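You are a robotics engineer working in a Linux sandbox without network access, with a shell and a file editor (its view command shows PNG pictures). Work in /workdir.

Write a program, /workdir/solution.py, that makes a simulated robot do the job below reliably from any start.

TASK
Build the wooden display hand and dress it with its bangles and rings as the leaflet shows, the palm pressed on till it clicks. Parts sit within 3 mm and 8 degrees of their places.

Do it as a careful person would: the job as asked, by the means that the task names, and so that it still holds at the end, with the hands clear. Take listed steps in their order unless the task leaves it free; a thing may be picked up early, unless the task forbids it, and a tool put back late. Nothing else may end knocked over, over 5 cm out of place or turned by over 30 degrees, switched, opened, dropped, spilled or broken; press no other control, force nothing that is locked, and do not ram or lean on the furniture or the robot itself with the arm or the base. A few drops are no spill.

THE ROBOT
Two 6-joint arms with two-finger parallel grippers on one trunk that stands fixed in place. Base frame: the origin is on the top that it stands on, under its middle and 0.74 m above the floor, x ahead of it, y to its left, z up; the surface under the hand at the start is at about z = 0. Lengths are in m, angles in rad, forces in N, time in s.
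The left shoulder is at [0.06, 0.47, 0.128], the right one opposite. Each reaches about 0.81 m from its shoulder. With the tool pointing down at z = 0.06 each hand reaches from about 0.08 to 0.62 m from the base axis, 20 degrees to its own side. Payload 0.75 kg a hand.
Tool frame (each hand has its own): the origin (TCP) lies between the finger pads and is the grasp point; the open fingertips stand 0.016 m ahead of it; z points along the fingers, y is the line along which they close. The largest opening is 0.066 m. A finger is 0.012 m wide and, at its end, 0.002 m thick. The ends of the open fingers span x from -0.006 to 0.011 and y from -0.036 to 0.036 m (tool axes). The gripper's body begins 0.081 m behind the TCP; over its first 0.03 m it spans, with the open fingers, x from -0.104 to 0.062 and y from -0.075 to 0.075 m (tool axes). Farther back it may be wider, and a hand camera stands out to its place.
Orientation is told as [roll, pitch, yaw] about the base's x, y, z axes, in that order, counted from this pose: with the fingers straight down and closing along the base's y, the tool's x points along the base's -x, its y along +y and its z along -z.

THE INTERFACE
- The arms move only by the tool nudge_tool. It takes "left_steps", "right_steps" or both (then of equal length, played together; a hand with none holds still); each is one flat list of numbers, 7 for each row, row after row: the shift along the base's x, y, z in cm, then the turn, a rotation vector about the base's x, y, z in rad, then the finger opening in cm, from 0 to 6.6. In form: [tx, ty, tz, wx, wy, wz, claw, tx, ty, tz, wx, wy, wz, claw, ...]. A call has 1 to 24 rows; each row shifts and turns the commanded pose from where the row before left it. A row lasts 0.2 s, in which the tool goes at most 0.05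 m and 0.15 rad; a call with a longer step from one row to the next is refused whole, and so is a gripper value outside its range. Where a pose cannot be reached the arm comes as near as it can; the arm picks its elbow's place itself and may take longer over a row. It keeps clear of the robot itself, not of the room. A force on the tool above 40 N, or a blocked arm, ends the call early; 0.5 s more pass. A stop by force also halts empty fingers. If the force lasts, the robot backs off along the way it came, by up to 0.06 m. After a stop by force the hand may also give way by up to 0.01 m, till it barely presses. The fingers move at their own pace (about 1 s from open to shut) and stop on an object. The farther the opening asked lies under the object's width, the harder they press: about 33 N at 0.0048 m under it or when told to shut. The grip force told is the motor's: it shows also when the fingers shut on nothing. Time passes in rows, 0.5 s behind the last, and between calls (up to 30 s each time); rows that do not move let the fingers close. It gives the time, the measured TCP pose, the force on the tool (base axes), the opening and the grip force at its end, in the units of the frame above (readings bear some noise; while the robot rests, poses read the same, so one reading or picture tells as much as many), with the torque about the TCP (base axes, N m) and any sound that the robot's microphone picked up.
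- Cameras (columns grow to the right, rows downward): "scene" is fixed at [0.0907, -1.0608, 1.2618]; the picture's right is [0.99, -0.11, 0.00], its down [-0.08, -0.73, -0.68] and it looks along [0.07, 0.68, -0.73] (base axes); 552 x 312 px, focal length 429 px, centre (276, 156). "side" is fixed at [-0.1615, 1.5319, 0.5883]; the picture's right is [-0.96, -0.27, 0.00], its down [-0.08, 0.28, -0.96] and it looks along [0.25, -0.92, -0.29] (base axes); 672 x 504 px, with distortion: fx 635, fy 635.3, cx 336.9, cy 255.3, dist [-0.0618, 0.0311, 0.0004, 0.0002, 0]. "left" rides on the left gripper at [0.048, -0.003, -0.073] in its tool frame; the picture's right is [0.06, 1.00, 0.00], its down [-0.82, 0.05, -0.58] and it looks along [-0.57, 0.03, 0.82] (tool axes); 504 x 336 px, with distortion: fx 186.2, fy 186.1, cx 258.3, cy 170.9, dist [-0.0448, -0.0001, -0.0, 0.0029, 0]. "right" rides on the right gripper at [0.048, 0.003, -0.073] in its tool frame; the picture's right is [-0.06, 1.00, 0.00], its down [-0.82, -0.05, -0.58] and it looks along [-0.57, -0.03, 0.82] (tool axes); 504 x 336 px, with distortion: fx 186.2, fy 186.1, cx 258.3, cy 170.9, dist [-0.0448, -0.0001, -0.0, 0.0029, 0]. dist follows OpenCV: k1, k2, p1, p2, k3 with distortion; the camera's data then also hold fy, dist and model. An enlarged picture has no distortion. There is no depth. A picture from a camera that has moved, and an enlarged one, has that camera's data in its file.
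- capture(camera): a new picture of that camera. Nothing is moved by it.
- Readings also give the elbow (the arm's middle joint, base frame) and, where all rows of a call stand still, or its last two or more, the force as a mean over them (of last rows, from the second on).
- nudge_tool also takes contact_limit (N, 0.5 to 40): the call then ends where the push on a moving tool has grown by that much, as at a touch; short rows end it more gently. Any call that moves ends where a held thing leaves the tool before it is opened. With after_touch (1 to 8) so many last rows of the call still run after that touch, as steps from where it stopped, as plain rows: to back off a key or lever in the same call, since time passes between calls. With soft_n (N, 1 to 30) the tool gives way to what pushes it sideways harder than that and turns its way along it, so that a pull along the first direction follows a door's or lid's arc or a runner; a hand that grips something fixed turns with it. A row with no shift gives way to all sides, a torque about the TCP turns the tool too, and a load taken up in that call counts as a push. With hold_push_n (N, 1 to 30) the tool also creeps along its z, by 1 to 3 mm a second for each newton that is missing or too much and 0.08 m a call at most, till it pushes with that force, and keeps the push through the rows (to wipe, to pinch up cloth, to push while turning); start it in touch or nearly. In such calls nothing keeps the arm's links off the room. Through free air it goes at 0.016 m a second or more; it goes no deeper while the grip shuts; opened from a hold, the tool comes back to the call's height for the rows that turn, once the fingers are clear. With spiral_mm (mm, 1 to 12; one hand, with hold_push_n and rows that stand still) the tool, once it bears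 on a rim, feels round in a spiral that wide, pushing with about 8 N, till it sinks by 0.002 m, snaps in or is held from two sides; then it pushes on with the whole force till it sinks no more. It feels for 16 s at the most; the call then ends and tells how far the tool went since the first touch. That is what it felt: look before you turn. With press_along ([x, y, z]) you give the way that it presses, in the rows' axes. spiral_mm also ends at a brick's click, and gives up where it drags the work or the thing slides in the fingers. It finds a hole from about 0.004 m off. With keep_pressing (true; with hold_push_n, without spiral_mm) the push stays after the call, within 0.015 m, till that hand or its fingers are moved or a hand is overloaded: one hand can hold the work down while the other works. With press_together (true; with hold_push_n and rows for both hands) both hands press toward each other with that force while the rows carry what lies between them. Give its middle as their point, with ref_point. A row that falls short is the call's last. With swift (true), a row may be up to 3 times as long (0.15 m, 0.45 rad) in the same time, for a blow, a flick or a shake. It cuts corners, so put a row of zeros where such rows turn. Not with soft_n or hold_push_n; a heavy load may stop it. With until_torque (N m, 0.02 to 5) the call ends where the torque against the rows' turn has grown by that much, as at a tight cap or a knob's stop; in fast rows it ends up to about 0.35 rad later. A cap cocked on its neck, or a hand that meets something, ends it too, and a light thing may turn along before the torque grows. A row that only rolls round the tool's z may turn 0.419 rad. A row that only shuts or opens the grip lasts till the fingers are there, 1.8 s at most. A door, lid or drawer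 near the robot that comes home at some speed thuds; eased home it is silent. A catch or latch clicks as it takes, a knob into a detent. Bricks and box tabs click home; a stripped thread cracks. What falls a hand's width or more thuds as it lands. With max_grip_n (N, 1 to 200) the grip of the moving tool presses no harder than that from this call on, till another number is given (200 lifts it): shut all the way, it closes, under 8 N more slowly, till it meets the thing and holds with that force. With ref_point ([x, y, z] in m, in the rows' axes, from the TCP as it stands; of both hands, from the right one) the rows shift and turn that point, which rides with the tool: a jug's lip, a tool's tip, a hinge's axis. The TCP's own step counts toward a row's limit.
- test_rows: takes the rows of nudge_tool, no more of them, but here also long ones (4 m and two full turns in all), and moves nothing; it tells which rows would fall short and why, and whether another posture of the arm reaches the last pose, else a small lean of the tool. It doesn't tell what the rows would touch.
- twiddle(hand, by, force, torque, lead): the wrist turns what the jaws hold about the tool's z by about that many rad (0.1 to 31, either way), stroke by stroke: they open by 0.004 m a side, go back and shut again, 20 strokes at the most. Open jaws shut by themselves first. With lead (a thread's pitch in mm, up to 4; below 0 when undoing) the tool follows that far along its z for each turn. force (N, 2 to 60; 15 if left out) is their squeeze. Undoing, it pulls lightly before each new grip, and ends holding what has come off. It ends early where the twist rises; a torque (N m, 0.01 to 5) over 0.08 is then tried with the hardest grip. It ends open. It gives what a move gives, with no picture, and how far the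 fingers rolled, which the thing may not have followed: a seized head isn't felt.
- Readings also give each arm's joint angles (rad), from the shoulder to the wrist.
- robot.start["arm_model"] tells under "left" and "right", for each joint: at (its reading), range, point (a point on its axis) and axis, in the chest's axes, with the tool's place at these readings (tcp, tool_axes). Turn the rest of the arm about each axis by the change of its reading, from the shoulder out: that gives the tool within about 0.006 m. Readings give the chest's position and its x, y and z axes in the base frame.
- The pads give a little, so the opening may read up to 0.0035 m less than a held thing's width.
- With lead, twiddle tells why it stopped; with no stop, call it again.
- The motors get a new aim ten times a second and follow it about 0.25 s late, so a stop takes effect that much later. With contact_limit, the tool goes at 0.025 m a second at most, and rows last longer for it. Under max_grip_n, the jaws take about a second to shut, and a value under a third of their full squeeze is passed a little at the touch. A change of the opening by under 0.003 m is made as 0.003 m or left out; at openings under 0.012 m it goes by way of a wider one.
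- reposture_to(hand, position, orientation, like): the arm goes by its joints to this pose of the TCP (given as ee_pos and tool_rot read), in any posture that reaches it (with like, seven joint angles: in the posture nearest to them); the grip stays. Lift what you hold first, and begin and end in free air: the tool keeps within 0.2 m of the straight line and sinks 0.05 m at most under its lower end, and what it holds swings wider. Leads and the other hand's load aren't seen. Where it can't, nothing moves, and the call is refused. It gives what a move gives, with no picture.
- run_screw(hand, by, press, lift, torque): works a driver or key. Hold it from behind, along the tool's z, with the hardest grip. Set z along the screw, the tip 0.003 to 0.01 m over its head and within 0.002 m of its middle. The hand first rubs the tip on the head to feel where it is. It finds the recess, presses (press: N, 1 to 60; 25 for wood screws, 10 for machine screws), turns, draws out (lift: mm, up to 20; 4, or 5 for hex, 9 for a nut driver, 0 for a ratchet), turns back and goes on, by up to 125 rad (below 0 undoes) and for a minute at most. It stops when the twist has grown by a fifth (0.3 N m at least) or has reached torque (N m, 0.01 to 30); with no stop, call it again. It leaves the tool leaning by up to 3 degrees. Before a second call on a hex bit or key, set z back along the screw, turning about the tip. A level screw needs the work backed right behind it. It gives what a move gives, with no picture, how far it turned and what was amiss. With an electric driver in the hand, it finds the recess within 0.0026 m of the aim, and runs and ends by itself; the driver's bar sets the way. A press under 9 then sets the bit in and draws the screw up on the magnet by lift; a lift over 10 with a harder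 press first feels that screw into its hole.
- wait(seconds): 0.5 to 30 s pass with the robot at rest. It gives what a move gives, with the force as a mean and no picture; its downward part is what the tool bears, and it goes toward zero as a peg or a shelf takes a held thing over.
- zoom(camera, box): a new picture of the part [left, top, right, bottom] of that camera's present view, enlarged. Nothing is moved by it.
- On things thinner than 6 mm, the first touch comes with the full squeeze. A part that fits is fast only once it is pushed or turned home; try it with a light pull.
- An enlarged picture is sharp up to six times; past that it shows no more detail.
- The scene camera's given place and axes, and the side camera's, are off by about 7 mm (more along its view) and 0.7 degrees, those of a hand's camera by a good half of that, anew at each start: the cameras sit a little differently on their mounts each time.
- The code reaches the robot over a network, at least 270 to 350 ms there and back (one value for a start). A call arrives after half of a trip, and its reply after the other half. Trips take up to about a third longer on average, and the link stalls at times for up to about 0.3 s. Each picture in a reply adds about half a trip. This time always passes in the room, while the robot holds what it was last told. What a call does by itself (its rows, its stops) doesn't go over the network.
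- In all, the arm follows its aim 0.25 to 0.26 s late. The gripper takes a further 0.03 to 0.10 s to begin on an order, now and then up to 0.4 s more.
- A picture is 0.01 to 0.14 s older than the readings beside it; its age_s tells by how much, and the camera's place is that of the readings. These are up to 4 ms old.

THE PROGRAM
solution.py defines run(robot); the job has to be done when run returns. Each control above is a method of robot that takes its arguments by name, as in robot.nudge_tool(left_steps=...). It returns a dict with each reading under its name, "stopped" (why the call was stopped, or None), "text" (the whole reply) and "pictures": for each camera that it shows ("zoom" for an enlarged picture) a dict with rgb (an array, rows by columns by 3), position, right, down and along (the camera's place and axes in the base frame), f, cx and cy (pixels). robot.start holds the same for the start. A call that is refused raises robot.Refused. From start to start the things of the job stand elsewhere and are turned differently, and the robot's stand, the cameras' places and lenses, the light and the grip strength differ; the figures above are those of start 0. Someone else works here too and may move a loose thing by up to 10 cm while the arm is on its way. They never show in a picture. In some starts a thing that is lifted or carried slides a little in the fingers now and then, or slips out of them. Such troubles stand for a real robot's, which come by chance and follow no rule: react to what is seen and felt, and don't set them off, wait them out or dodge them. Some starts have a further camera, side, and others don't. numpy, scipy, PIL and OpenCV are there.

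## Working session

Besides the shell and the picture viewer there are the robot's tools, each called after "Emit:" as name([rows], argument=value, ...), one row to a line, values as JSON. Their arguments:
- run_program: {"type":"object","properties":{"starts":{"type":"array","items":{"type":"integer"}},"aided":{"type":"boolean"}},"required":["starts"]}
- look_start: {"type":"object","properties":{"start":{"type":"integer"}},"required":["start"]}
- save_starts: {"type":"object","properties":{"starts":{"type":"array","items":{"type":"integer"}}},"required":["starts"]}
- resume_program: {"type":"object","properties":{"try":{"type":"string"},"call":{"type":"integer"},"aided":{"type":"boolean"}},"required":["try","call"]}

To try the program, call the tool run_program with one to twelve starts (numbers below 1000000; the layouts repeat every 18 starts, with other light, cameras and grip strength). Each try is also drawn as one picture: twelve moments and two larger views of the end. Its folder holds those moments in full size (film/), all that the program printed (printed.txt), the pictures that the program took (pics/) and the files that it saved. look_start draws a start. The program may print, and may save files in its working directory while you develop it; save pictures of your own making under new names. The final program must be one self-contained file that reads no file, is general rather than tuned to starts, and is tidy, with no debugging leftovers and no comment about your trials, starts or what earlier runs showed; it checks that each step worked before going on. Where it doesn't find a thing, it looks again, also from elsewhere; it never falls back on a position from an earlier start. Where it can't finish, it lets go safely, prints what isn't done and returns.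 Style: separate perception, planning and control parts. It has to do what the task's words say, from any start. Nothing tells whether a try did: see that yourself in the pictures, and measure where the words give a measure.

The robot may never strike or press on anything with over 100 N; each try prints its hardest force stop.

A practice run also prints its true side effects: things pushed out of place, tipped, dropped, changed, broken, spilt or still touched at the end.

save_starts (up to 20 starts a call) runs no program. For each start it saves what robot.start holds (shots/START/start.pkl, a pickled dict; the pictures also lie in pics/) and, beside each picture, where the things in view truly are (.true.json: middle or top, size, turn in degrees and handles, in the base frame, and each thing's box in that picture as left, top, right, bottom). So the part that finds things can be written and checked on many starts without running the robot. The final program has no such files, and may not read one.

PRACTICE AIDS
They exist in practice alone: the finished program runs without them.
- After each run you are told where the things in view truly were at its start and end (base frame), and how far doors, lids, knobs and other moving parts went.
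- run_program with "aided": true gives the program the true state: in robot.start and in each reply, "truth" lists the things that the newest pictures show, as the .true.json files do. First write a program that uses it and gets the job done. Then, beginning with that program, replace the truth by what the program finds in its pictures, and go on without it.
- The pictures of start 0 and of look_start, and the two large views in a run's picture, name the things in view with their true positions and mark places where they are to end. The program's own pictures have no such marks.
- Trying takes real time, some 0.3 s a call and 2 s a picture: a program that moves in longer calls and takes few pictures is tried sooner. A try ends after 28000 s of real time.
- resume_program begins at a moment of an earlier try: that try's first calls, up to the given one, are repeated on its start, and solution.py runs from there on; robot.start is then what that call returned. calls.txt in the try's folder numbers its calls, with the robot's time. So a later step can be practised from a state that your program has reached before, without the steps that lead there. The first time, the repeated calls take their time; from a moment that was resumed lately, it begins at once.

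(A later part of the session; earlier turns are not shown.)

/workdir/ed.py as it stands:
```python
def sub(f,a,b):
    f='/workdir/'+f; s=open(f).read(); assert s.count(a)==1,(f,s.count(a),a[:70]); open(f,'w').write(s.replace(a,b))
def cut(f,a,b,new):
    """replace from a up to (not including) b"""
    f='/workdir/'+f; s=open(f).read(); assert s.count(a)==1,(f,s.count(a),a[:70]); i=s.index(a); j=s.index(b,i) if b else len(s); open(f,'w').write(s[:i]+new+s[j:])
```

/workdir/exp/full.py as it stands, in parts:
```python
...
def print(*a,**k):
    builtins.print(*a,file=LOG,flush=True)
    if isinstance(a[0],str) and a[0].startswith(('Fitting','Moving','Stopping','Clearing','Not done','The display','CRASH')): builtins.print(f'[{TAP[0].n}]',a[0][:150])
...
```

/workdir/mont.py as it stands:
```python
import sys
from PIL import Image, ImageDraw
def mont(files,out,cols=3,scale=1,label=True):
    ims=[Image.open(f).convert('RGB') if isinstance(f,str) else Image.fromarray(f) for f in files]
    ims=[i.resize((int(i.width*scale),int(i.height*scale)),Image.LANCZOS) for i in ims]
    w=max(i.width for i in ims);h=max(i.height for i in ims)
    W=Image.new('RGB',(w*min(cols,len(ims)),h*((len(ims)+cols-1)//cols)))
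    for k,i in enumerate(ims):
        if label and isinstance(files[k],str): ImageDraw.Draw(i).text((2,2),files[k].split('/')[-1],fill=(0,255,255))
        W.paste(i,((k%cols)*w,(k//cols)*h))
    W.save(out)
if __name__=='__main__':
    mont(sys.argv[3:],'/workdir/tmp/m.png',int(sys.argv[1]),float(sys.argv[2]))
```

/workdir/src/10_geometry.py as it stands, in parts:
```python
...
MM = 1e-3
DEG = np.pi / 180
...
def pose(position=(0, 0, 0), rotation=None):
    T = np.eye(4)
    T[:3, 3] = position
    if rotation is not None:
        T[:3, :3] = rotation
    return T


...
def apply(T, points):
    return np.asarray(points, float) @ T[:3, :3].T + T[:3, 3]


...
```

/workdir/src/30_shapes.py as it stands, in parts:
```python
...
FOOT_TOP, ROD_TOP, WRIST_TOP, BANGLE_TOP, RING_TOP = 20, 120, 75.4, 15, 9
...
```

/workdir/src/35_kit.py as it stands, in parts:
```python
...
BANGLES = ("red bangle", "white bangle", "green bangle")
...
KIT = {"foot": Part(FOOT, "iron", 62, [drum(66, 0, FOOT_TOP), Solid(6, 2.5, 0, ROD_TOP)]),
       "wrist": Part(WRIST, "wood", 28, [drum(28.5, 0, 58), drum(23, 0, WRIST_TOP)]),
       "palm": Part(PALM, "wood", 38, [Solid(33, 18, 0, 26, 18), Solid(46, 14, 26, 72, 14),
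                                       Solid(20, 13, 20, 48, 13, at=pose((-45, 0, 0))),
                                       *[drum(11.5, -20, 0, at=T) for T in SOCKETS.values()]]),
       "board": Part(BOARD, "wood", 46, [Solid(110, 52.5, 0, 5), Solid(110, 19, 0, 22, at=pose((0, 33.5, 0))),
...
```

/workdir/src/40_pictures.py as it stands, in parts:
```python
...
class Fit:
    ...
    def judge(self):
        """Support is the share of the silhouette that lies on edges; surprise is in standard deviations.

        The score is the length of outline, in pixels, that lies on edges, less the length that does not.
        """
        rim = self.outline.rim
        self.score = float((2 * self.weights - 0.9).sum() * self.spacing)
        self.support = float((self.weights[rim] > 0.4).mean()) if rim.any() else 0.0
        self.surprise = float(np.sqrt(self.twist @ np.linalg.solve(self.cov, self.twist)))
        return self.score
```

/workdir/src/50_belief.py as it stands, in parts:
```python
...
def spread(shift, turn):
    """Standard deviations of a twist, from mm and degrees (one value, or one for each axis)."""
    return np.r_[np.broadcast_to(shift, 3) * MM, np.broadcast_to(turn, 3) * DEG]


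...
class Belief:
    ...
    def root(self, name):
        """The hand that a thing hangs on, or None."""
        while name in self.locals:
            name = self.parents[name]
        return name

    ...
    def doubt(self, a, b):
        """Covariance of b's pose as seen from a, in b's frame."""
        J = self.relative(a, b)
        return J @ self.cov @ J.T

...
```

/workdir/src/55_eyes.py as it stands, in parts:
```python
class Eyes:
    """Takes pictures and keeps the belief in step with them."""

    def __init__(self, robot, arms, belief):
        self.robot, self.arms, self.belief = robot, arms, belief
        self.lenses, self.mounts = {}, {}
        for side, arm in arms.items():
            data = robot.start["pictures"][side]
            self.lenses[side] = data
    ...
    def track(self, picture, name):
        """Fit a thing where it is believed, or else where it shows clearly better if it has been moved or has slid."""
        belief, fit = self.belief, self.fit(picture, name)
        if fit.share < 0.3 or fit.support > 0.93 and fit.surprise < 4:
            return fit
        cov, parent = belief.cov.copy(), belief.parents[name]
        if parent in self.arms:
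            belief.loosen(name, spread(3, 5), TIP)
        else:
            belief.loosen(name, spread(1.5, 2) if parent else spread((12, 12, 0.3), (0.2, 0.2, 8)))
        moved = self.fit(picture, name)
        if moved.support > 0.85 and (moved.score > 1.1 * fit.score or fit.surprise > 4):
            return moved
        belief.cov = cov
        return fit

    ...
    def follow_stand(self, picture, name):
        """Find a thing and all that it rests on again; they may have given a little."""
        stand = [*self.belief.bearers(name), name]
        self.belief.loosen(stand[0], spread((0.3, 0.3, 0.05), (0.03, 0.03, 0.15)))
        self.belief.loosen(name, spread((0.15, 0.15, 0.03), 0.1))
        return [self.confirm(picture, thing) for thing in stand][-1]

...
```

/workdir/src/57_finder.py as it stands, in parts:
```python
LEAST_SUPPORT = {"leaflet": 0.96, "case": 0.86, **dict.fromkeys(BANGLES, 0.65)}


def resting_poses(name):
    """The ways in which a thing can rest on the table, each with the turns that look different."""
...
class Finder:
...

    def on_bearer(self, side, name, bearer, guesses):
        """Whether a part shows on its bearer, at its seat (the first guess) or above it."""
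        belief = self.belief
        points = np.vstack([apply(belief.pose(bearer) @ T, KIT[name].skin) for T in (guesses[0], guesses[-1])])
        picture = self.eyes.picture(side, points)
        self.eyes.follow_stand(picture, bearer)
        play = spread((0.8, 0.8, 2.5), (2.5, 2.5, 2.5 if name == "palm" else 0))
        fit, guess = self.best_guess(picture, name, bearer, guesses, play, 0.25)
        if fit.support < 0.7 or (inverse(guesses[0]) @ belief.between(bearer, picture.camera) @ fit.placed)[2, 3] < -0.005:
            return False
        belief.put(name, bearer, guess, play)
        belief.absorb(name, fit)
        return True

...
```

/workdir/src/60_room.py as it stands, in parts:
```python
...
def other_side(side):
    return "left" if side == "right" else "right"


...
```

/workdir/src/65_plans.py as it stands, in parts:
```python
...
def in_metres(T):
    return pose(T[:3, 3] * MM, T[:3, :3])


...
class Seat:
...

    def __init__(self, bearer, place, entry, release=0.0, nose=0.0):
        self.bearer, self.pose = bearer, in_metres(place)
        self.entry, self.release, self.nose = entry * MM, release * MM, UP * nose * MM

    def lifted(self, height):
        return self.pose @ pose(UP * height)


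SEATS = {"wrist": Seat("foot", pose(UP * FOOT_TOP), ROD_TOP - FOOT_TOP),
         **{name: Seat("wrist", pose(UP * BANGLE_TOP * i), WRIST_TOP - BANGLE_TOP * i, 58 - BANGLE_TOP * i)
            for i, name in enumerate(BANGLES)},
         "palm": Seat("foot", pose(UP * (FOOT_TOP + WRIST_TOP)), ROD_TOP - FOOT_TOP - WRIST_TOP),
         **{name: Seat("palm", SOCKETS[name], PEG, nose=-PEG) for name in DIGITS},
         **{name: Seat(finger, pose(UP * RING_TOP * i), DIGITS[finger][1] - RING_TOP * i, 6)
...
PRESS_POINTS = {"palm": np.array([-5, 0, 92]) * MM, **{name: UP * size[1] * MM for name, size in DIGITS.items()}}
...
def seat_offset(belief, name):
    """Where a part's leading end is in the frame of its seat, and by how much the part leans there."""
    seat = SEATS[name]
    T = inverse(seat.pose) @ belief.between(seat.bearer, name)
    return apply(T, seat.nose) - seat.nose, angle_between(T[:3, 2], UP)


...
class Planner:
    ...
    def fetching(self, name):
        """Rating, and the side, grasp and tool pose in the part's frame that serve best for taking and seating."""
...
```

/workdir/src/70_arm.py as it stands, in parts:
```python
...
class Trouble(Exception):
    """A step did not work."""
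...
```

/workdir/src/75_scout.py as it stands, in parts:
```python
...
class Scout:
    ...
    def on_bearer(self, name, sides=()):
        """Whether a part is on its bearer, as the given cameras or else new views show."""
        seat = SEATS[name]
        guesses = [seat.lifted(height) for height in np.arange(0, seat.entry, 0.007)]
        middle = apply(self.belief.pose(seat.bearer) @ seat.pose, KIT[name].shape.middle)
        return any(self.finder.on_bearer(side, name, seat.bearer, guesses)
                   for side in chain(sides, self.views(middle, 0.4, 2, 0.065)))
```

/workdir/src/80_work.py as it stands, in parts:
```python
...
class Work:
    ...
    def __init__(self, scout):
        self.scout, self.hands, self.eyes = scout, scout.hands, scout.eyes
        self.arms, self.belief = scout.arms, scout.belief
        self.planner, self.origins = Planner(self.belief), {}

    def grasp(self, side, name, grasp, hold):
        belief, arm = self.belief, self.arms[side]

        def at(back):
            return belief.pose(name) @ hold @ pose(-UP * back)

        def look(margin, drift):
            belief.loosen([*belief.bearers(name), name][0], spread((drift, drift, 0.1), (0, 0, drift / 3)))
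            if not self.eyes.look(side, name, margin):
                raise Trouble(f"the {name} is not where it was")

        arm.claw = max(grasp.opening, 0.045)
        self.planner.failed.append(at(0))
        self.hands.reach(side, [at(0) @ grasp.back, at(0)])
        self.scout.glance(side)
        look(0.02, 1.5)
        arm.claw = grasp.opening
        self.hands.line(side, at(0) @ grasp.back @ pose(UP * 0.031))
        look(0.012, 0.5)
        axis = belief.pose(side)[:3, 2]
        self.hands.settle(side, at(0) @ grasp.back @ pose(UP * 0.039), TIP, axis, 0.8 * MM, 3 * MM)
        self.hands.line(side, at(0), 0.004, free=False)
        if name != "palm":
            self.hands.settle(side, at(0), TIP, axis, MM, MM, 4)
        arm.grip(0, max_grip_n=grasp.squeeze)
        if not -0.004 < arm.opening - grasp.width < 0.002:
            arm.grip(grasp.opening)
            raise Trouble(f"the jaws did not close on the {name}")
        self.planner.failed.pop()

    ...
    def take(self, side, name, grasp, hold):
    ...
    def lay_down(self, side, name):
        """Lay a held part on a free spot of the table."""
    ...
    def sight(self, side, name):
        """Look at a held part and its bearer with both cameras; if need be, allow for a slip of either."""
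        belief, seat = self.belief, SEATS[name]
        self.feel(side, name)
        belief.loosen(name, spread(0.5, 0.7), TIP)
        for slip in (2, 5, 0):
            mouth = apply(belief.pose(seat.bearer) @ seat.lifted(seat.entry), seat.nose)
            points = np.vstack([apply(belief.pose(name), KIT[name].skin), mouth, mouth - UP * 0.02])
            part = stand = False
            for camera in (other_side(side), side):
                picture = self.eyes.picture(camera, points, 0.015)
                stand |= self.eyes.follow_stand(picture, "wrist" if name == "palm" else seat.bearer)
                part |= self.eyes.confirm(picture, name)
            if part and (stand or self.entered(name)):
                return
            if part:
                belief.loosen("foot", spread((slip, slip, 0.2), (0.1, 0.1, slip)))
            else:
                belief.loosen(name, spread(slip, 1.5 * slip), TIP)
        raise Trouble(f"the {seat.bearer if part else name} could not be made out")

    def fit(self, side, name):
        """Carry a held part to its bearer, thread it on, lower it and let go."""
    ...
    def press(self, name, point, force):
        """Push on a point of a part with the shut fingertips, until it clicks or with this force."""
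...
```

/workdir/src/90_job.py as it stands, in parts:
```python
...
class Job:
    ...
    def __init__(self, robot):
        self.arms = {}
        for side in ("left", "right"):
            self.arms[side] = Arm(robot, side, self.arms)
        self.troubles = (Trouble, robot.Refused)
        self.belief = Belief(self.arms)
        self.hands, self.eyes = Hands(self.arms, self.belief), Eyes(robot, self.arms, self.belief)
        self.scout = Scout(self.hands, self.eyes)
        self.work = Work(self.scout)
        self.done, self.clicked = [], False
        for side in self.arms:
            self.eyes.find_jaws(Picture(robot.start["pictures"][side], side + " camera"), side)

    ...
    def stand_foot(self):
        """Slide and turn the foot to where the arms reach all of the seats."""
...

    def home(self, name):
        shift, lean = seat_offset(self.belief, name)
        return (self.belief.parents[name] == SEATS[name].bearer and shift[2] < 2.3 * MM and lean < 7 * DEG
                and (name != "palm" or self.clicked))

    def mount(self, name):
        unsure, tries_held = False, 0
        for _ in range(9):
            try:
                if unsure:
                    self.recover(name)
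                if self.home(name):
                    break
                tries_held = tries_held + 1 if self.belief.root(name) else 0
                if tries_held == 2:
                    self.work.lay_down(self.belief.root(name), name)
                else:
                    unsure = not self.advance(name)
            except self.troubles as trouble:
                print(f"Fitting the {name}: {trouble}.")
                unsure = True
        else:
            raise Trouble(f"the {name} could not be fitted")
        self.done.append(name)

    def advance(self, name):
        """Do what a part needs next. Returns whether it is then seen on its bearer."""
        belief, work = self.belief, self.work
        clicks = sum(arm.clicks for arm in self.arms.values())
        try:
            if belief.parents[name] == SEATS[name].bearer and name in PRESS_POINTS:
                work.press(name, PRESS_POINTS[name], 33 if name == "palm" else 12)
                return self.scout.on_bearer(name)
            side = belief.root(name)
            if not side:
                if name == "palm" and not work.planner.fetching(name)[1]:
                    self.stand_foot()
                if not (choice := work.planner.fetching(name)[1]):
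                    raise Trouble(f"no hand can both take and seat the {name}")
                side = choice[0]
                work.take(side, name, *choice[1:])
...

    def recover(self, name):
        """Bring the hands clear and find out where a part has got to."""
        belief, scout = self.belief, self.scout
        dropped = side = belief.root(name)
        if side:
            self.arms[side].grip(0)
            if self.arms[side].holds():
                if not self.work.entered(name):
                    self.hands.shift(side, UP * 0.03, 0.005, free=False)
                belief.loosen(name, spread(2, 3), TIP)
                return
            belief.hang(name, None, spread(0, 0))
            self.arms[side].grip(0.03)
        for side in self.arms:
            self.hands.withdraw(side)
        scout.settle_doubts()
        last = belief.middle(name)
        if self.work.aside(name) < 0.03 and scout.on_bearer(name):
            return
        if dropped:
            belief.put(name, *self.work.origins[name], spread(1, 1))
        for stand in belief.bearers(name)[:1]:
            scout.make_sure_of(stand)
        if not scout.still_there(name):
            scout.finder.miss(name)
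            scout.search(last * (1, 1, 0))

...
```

```bash
cd /workdir; grep -h "REPLY" runs/024_*/log.txt | cut -c1-200 | sed -E 's/\[[0-9]+\]//' | sort | uniq -c; grep -n "REPLY" runs/024_start1/log.txt | cut -c1-100; awk '/===== palm/{n=1} n' runs/024_start1/log.txt | grep -E "OFFSET|GUESS|lower|let_go|press " | cut -c1-150 | head -32; echo; grep -B6 "^Fitting" runs/024_start117/log.txt runs/024_start123/log.txt -h | cut -c1-130
```

```text
      4    REPLY None ['heard: snap']
      1    REPLY None ['right hand out of reach, approached as far as the arm can: row 2 (row 2: the arm is stretched; short by 0.01 m and 0.0 rad)']
524:  [307] REPLY None ['heard: snap']
  OFFSET palm before [-0.2 -0.3 53.3] now [ 0.4  1.2 51.7] tilt 0.7 entry 25
  OFFSET palm before [-1.1 -0.7 30. ] now [-1.3 -0.8 28.9] tilt 0.9 entry 25
  OFFSET palm before [ 1.6 -0.3 22.8] now [ 1.6 -0.6 21.7] tilt 0.5 entry 25
  [288] 426s r fit.lower.line rows 8 F [0.8 2.5 4.6] lead [-2 -4  4 -7  5  6] op 21.7/30
  OFFSET palm before [ 0.5 -0.2  1.9] now [ 0.4 -0.2  1.2] tilt 0.4 entry 25
  [291] 429s r fit.lower.line rows 2 F [ 0.5 -3.1  7.1] lead [-2 -4 11 -3 -9  4] op 21.7/30
  OFFSET palm before [ 0.6 -0.3  1.5] now [ 0.8 -0.3  1.3] tilt 0.8 entry 25
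  [294] 431s r fit.lower.line rows 2 F [ 1.7 11.3 -1.5] lead [ -6 -40  13  -1 -12   0] op 21.7/30
  OFFSET palm before [ 0.7 -0.5  1.6] now [ 0.6 -0.5  1.5] tilt 0.6 entry 25
  [297] 434s r fit.let_go.grip rows 1 F [ 0.6  6.7 -1.8] lead [ -5 -39  10  -5 -10  -1] op 29.8/0
  [298] 437s r fit.let_go.line rows 8 F [ 1.6 11.4 -4.9] lead [  0 -51  15  -4  -2   6] op 29.8/0
    [299] GUESS palm x4 sup 0.92 sh 1.00 sur 4.8 score 760 at [364.9  35.2  97.1] [-0.3 -0.1 69.6] 0.2s
  [307] 456s l mount.advance.press rows 2 F [ 2.7 -3.1 16.9] lead [ -1  -5  27   1 -17  -2] op 0.0/23
  [308] 458s l mount.advance.press rows 5 F [-6.9 10.4 -3.6] lead [  0 -12   1  -2 -10   0] op 0.0/24
    [311] GUESS palm x4 sup 0.99 sh 1.00 sur 1.6 score 936 at [366.2  35.5  98.3] [-0.2 -0.2 70. ] 0.1s
  [317] 473s l mount.advance.press rows 2 F [ 1.4 -2.8 16.8] lead [  4   1  21   0 -11   4] op 0.0/20
  [318] 474s l mount.advance.press rows 2 F [ 1.5 -1.1 19.7] lead [  3   8  24   1 -12   3] op 0.0/20
  [319] 475s l mount.advance.press rows 2 F [ 1.1 -2.2 22.7] lead [ 3 19 21  1 -7  2] op 0.0/20
  [320] 477s l mount.advance.press rows 2 F [ 0.3 -1.4 27.5] lead [ 3 26 25  0 -9  2] op 0.0/21
  [321] 478s l mount.advance.press rows 2 F [-0.5 -0.2 29.9] lead [ 3 34 26  0 -9  1] op 0.0/20
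  [322] 479s l mount.advance.press rows 2 F [-0.3  0.7 34.6] lead [ 3 42 28  0 -6  0] op 0.0/21
  [323] 480s l mount.advance.press rows 2 F [-1.1  1.5 37.2] lead [ 3 47 33 -1 -8  0] op 0.0/21
  [324] 482s l mount.advance.press rows 5 F [-6.5  8.  -1.3] lead [  3  -2 -11  -3  11   4] op 0.0/20
    [327] GUESS palm x4 sup 0.98 sh 1.00 sur 1.4 score 917 at [366.1  34.9  98.9] [-0.2 -0.1 70. ] 0.1s
  [334] 498s l mount.advance.press rows 2 F [ 6.9 -9.8  8.8] lead [ -2 -31  16   3  -9  -4] op 0.0/23
  [335] 500s l mount.advance.press rows 2 F [ 6.2 -7.8 11.9] lead [ -1 -23  18   1  -8  -3] op 0.0/24
  [336] 501s l mount.advance.press rows 2 F [ 6.  -8.1 14.3] lead [ -1 -15  19   1  -7  -2] op 0.0/24
  [337] 502s l mount.advance.press rows 2 F [ 5.5 -6.9 15. ] lead [ 0 -5 17 -1 -4 -1] op 0.0/23
  [338] 503s l mount.advance.press rows 2 F [ 4.6 -5.7 17.8] lead [ 0  2 21 -2 -6  0] op 0.0/24
  [339] 505s l mount.advance.press rows 2 F [ 2.6 -4.7 20. ] lead [ 0 10 23 -3 -7  1] op 0.0/23
  [340] 506s l mount.advance.press rows 2 F [ 1.7 -2.8 24.7] lead [ 0 19 24 -2 -6 -1] op 0.0/23
  [341] 507s l mount.advance.press rows 2 F [ 0.  -1.7 28.9] lead [-1 26 28 -1 -7 -3] op 0.0/24

===== white bangle
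STATE 151
  [152] 243s r reach.go.travel rows 24 F [ 4.5  7.3 -3.1] lead [  0 -52   1   4  18  -7] op 44.6/0
    [153] r white bangle: NO sup 0.72 sh 0.97 sur 3.0 d [-4.6  5.5 -0.5] -> [ 285.4 -250.7    0.6] [-0.7 -0.2 -0.5]
    [153] r green bangle: NO sup 1.00 sh 0.09 sur 0.9 d [ 0.4 -1.5  1.7] -> [ 475.1 -317.9    0. ] [ 0.1  0.  -0. ]
    [154] r white bangle: NO sup 0.41 sh 0.97 sur 3.4 d [-2.6  1.  -4. ] -> [ 285.4 -250.7    0.6] [-0.7 -0.2 -0.5]
Fitting the white bangle: the white bangle is not where it was.
--
  [159] 255s r reach.go.travel rows 18 F [ 8.5  7.6 -0.5] lead [ -3 -47  -1  -4  20  -4] op 44.6/0
  [160] 260s r reach.go.travel rows 17 F [ 8.4  3.7 -1.5] lead [ -6 -58  13   4   5   0] op 44.6/0
    [161] r board: NO sup 0.85 sh 0.29 sur 5.6 d [  3.8  11.1 -15.8] -> [251.  250.6  -0.2] [ -0.1  -0.  -92.6]
    [161] r palm: NO sup 0.76 sh 0.49 sur 1.6 d [-4.3 -1.6 -1.7] -> [235.    5.9  19.2] [89.5 36.1 33.7]
    [161] r white bangle: NO sup 0.77 sh 0.95 sur 4.1 d [-5.3  5.1 -0.9] -> [ 282.9 -248.2    0.9] [-0.6 -0.2 -1.4]
    [162] r white bangle: NO sup 0.52 sh 0.96 sur 3.6 d [-1.8  0.9  2.2] -> [ 282.9 -248.2    0.9] [-0.6 -0.2 -1.4]
Fitting the white bangle: the white bangle is not where it was.
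--
  [206] 329s l park.go.travel rows 14 F [ 6.4 -0.6  3.2] lead [  4 -23  -2  -1  10  -1] op 11.7/0
  [207] 332s r reach.go.travel rows 13 F [-0.3  0.1  3.6] lead [ -3   1 -10   0   0  -6] op 45.1/0
    [208] r foot: ok sup 0.95 sh 0.17 sur 1.3 d [-1.2  2.9 -1.6] -> [179.   33.9  -0.8] [ -0.1  -0.  163. ]
    [208] r board: NO sup 0.84 sh 0.28 sur 1.4 d [-0.2  1.5  0.5] -> [183.9 261.5   0.5] [ -0.3   0.1 -87.9]
    [208] r green bangle: NO sup 0.00 sh 0.95 sur 0.5 d [0.2 0.5 0.2] -> [371.7   0.5  -0.1] [-0.1  0.   0. ]
    [209] r green bangle: NO sup 0.00 sh 0.96 sur 0.4 d [0.2 0.  0.4] -> [371.7   0.5  -0.1] [-0.1  0.   0. ]
Fitting the green bangle: the green bangle is not where it was.
```

```bash
cd /workdir && d=runs/024_start117; python3 mont.py 3 0.85 $d/v0154.png $d/v0162.png runs/024_start1/v0311.png; grep -h "white bangle:" $d/log.txt | head -24 | cut -c1-125; grep -h MOVED runs/024_*/log.txt | awk '{print $3,$4}' | sort | uniq -c | tr '\n' ';'; grep -h "^DONE" runs/024_*/log.txt | sed 's/TRUE.*//' | sort | awk '{$1=""; printf "%s;", $0}'
```

```text
    [24] l white bangle: ok sup 0.92 sh 0.45 sur 3.3 d [-1.6  0.  -1.5] -> [ 276.7 -245.4    1. ] [-0.5  0.4 -0. ]
    [26] l white bangle: ok sup 0.94 sh 0.69 sur 1.2 d [ 4.7 -6.4  0.2] -> [ 281.9 -251.3    0.9] [-0.7  0.1 -0.4]
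    [115] r white bangle: NO sup 0.93 sh 0.14 sur 5.0 d [-6.5  6.   1.6] -> [ 285.1 -250.9    0.5] [-0.7 -0.2 -0.5]
    [153] r white bangle: NO sup 0.72 sh 0.97 sur 3.0 d [-4.6  5.5 -0.5] -> [ 285.4 -250.7    0.6] [-0.7 -0.2 -0.5]
    [154] r white bangle: NO sup 0.41 sh 0.97 sur 3.4 d [-2.6  1.  -4. ] -> [ 285.4 -250.7    0.6] [-0.7 -0.2 -0.5]
Fitting the white bangle: the white bangle is not where it was.
    [158] r white bangle: ok sup 0.77 sh 1.00 sur 2.4 d [-3.7  5.5  0.6] -> [ 282.9 -248.2    0.9] [-0.6 -0.2 -1.4]
    [161] r white bangle: NO sup 0.77 sh 0.95 sur 4.1 d [-5.3  5.1 -0.9] -> [ 282.9 -248.2    0.9] [-0.6 -0.2 -1.4]
    [162] r white bangle: NO sup 0.52 sh 0.96 sur 3.6 d [-1.8  0.9  2.2] -> [ 282.9 -248.2    0.9] [-0.6 -0.2 -1.4]
Fitting the white bangle: the white bangle is not where it was.
    [165] r white bangle: ok sup 0.85 sh 1.00 sur 3.3 d [-5.7  4.5 -1.4] -> [ 279.8 -244.4    0.7] [-0.5 -0.2 -1.7]
    [168] r white bangle: NO sup 0.77 sh 0.95 sur 1.5 d [ 2.1 -0.1  0. ] -> [ 279.8 -244.4    0.7] [-0.5 -0.2 -1.7]
    [169] r white bangle: ok sup 0.75 sh 0.95 sur 1.5 d [2.1 0.5 0.8] -> [ 281.3 -244.7    0.8] [-0.4 -0.2 -1.7]
    [171] r white bangle: ok sup 0.80 sh 0.85 sur 0.7 d [-0.1  0.7  0. ] -> [ 281.4 -244.5    0.8] [-0.4 -0.2 -1.8]
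    [183] r white bangle: ok sup 0.93 sh 0.74 sur 1.0 d [-0.1  0.7  1.5] -> [  8.4 -32.2  21.6] [ -75.4 -132.1   17.4]
    [187] l white bangle: ok sup 1.00 sh 0.75 sur 0.7 d [1.  0.4 0.8] -> [  8.  -31.8  21.2] [ -76.4 -131.3   16.6]
    [188] r white bangle: ok sup 0.78 sh 0.74 sur 2.6 d [-1.9 -0.4 -0. ] -> [  8.3 -32.2  21.3] [ -75.2 -132.    16.7]
    [190] l white bangle: ok sup 0.99 sh 0.73 sur 0.7 d [ 0.5  0.2 -0.4] -> [  8.4 -32.   21.3] [ -75.5 -132.    17. ]
    [191] r white bangle: ok sup 0.82 sh 0.73 sur 1.1 d [-0.3 -0.1  0.2] -> [  8.3 -32.2  21.2] [ -75.5 -132.    16.9]
    [194] l white bangle: ok sup 0.99 sh 0.63 sur 0.8 d [-0.5 -0.2 -0.1] -> [  8.3 -32.4  21.2] [ -75.8 -132.    16.7]
    [195] r white bangle: ok sup 0.87 sh 0.70 sur 1.1 d [-0.   0.2  0.1] -> [  8.2 -32.4  21.3] [ -75.7 -131.8   16.6]
    [197] l white bangle: ok sup 0.98 sh 0.58 sur 0.6 d [-0.4  0.1  0.1] -> [  8.3 -32.4  21.2] [ -75.9 -131.9   16.5]
    [198] r white bangle: ok sup 0.85 sh 0.68 sur 1.4 d [0.2 0.  0.1] -> [  8.2 -32.2  21.1] [ -75.6 -131.8   16.6]
    [745] r white bangle: ok sup 0.98 sh 0.28 sur 2.6 d [0.1 0.1 0.4] -> [ 1.3 -0.1 15.2] [-0.3 -0.2 -0. ]
      3 blue ring;      2 board ;      7 foot ;     12 gold ring;      1 green bangle;     41 index ;     12 little ;     14 middle ;     23 palm ;      2 red bangle;      9 silver ring;     34 third ;      6 thumb ;      4 white bangle;     18 wrist ; blue ring [ 0.1 -1.3 2. ] 5.5; blue ring [-0.1 -1.2 -0.9] 0.5; blue ring [-0.8 -0.6 0.1] 2.8; gold ring [ 0.2 0.3 -0.1] 3.7; gold ring [-0.2 0. 2.1] 2.9; gold ring [-0.7 -0.6 1.8] 2.7; green bangle [ 0.8 -1.3 -0. ] 0.3; green bangle [-0.5 -0.5 -0.1] 0.1; green bangle [-0.6 0.1 -0.2] 0.2; green bangle [-0.8 -0.7 -0. ] 0.5; index [-0.1 -0.3 0.3] 0.6; index [-0.1 -0.6 0.1] 0.8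; index [-0.2 -0.1 0.2] 0.2; little [ 0.1 0.1 -0.3] 1.9; little [ 0.5 -0.5 0.4] 2.5; little [-0.1 0.3 0.1] 1.5; middle [ 0.1 -0.2 0. ] 0.9; middle [ 0.2 -0.6 0.1] 0.9; middle [-0.4 -0.5 -0. ] 1.8; palm [-0. -0. 1.9] 0.5; palm [-0.1 -0.2 1.7] 0.6; palm [-0.3 -0.2 1.1] 0.4; red bangle [ 0. -0.2 0.1] 0.1; red bangle [ 0.1 -1.8 0.2] 0.1; red bangle [ 0.5 -1.1 0.7] 0.5; red bangle [ 0.6 -0.4 0.2] 0.1; silver ring [-0.3 0.7 -0.7] 2.1; silver ring [-0.4 -0.4 1. ] 5.0; silver ring [-0.5 0.8 1.3] 1.1; third [ 0.2 -0.3 0.2] 1.2; third [ 0.4 -0.2 0.3] 1.5; third [-0.5 -0.6 0.2] 2.2; thumb [-0.1 1.8 0.8] 3.5; thumb [0.6 1.1 0.6] 4.2; thumb [0.7 0.6 0.3] 5.6; white bangle [ 0.4 0.6 -0.7] 0.8; white bangle [ 1.2 -0. 0.1] 0.2; white bangle [-0.5 -0.4 0.5] 0.4; white bangle [-0.9 0.6 -0.2] 0.1; wrist [ 0.1 -1.2 0.8] 0.8; wrist [-0.4 0. 1.9] 1.3; wrist [-0.6 0.2 0.6] 0.3; wrist [0.3 0.6 0.8] 0.6;
```

View /workdir/tmp/m.png

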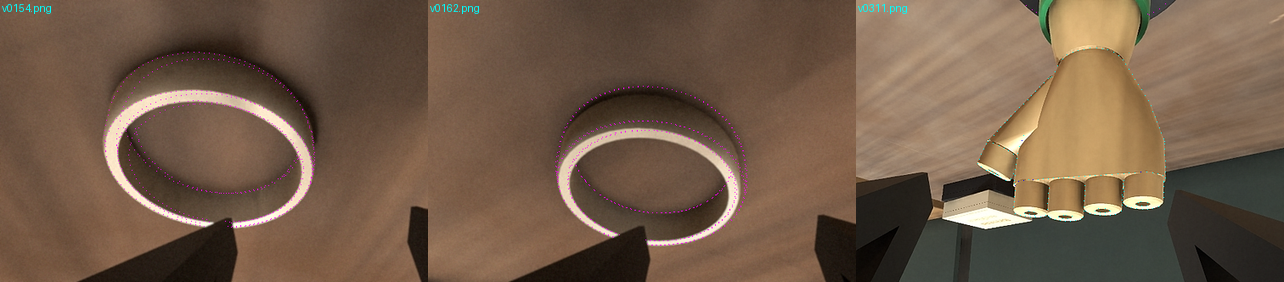

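```bash
cd /workdir && python3 - <<'E'
from ed import *
sub('src/40_pictures.py','''        self.support = float((self.weights[rim] > 0.4).mean()) if rim.any() else 0.0
''','''        self.support = float(max(found[rim].mean(), found.mean())) if rim.any() else 0.0
''')
sub('src/40_pictures.py','''        rim = self.outline.rim
''','''        rim, found = self.outline.rim, self.weights > 0.4
''')
sub('src/55_eyes.py','spread(1.5, 2) if parent','spread((1, 1, 0.4), 2) if parent')
sub('src/55_eyes.py','if moved.support > 0.85 and (moved.score > 1.1 * fit.score or fit.surprise > 4):','''better = moved.score > 1.1 * fit.score or fit.surprise > 4
        if better and moved.support > LEAST_SUPPORT.get(name, 0.85):''')
sub('src/57_finder.py','''LEAST_SUPPORT = {"leaflet": 0.96, "case": 0.86, **dict.fromkeys(BANGLES, 0.65)}


''','')
sub('src/55_eyes.py','class Eyes:','''LEAST_SUPPORT = {"leaflet": 0.96, "case": 0.86, **dict.fromkeys(BANGLES, 0.68)}


class Eyes:''')
sub('src/80_work.py','look(0.02, 1.5)','look(0.02, 3)')
sub('src/57_finder.py','''    def on_bearer(self, side, name, bearer, guesses):
        """Whether a part shows on its bearer, at its seat (the first guess) or above it."""
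        belief = self.belief
        points = np.vstack([apply(belief.pose(bearer) @ T, KIT[name].skin) for T in (guesses[0], guesses[-1])])
        picture = self.eyes.picture(side, points)
        self.eyes.follow_stand(picture, bearer)
''','''    def on_bearer(self, side, name, seat):
        """Whether a part shows on its bearer, at its seat or above it."""
        belief, bearer = self.belief, seat.bearer
        guesses = [seat.lifted(height) for height in np.arange(0, seat.entry, 0.007)]
        points = [apply(belief.pose(bearer) @ T, KIT[name].skin) for T in (seat.lifted(-0.015), guesses[-1])]
        picture = self.eyes.picture(side, np.vstack(points))
        self.eyes.follow_stand(picture, seat.stand)
''')
sub('src/75_scout.py','''        guesses = [seat.lifted(height) for height in np.arange(0, seat.entry, 0.007)]
''','')
sub('src/75_scout.py','''        return any(self.finder.on_bearer(side, name, seat.bearer, guesses)
                   for side in''','''        return any(self.finder.on_bearer(side, name, seat) for side in''')
sub('src/65_plans.py','''    def __init__(self, bearer, place, entry, release=0.0, nose=0.0):
        self.bearer, self.pose = bearer, in_metres(place)''','''    def __init__(self, bearer, place, entry, release=0.0, nose=0.0, stand=None):
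        self.bearer, self.stand, self.pose = bearer, stand or bearer, in_metres(place)''')
sub('src/65_plans.py','ROD_TOP - FOOT_TOP - WRIST_TOP),','ROD_TOP - FOOT_TOP - WRIST_TOP, stand="wrist"),')
sub('src/80_work.py','"wrist" if name == "palm" else seat.bearer','seat.stand')
cut('src/90_job.py','    def home(','    def recover(','''    def home(self, name):
        """Whether a part is down on its seat. Each push that it has had makes up for a little doubt."""
        (_, _, height), lean = seat_offset(self.belief, name)
        pushes = self.pushes[name]
        if self.belief.parents[name] != SEATS[name].bearer:
            return False
        if name == "palm":
            return height < 5 * MM and (self.clicked or pushes > 3)
        return height < (1.6 + 0.7 * pushes) * MM and lean < (5 + 2 * pushes) * DEG

    def mount(self, name):
        unsure, tries_held = False, 0
        for _ in range(12):
            try:
                if unsure:
                    self.recover(name)
                if self.home(name):
                    break
                tries_held = tries_held + 1 if self.belief.root(name) else 0
                if tries_held == 2:
                    self.work.lay_down(self.belief.root(name), name)
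                else:
                    unsure = not self.advance(name)
            except self.troubles as trouble:
                print(f"Fitting the {name}: {trouble}.")
                unsure = True
        else:
            raise Trouble(f"the {name} could not be fitted")
        self.done.append(name)

    def advance(self, name):
        """Do what a part needs next. Returns whether it is then seen on its bearer."""
        belief, work, watchers = self.belief, self.work, []
        clicks = sum(arm.clicks for arm in self.arms.values())
        try:
            if belief.parents[name] == SEATS[name].bearer and name in PRESS_POINTS:
                work.press(name, PRESS_POINTS[name], 33 if name == "palm" else 12)
            else:
                side = belief.root(name) or self.fetch(name)
                work.fit(side, name)
                watchers.append(other_side(side))
        finally:
            self.clicked |= name == "palm" and sum(arm.clicks for arm in self.arms.values()) > clicks
        seen = self.scout.on_bearer(name, watchers)
        self.pushes[name] += seen
        return seen

    def fetch(self, name):
        """Take a part with the hand that serves best, and return that side."""
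        choice = self.work.planner.fetching(name)[1]
        if not choice and name == "palm":
            self.stand_foot()
            choice = self.work.planner.fetching(name)[1]
        if not choice:
            raise Trouble(f"no hand can both take and seat the {name}")
        side, grasp, hold = choice
        self.work.take(side, name, grasp, hold)
        return side

''')
sub('src/90_job.py','self.done, self.clicked = [], False','self.done, self.pushes, self.clicked = [], dict.fromkeys(SEATS, 0), False')
E
./build.sh exp/rig.py exp/full.py
```

```text
(no output)
```

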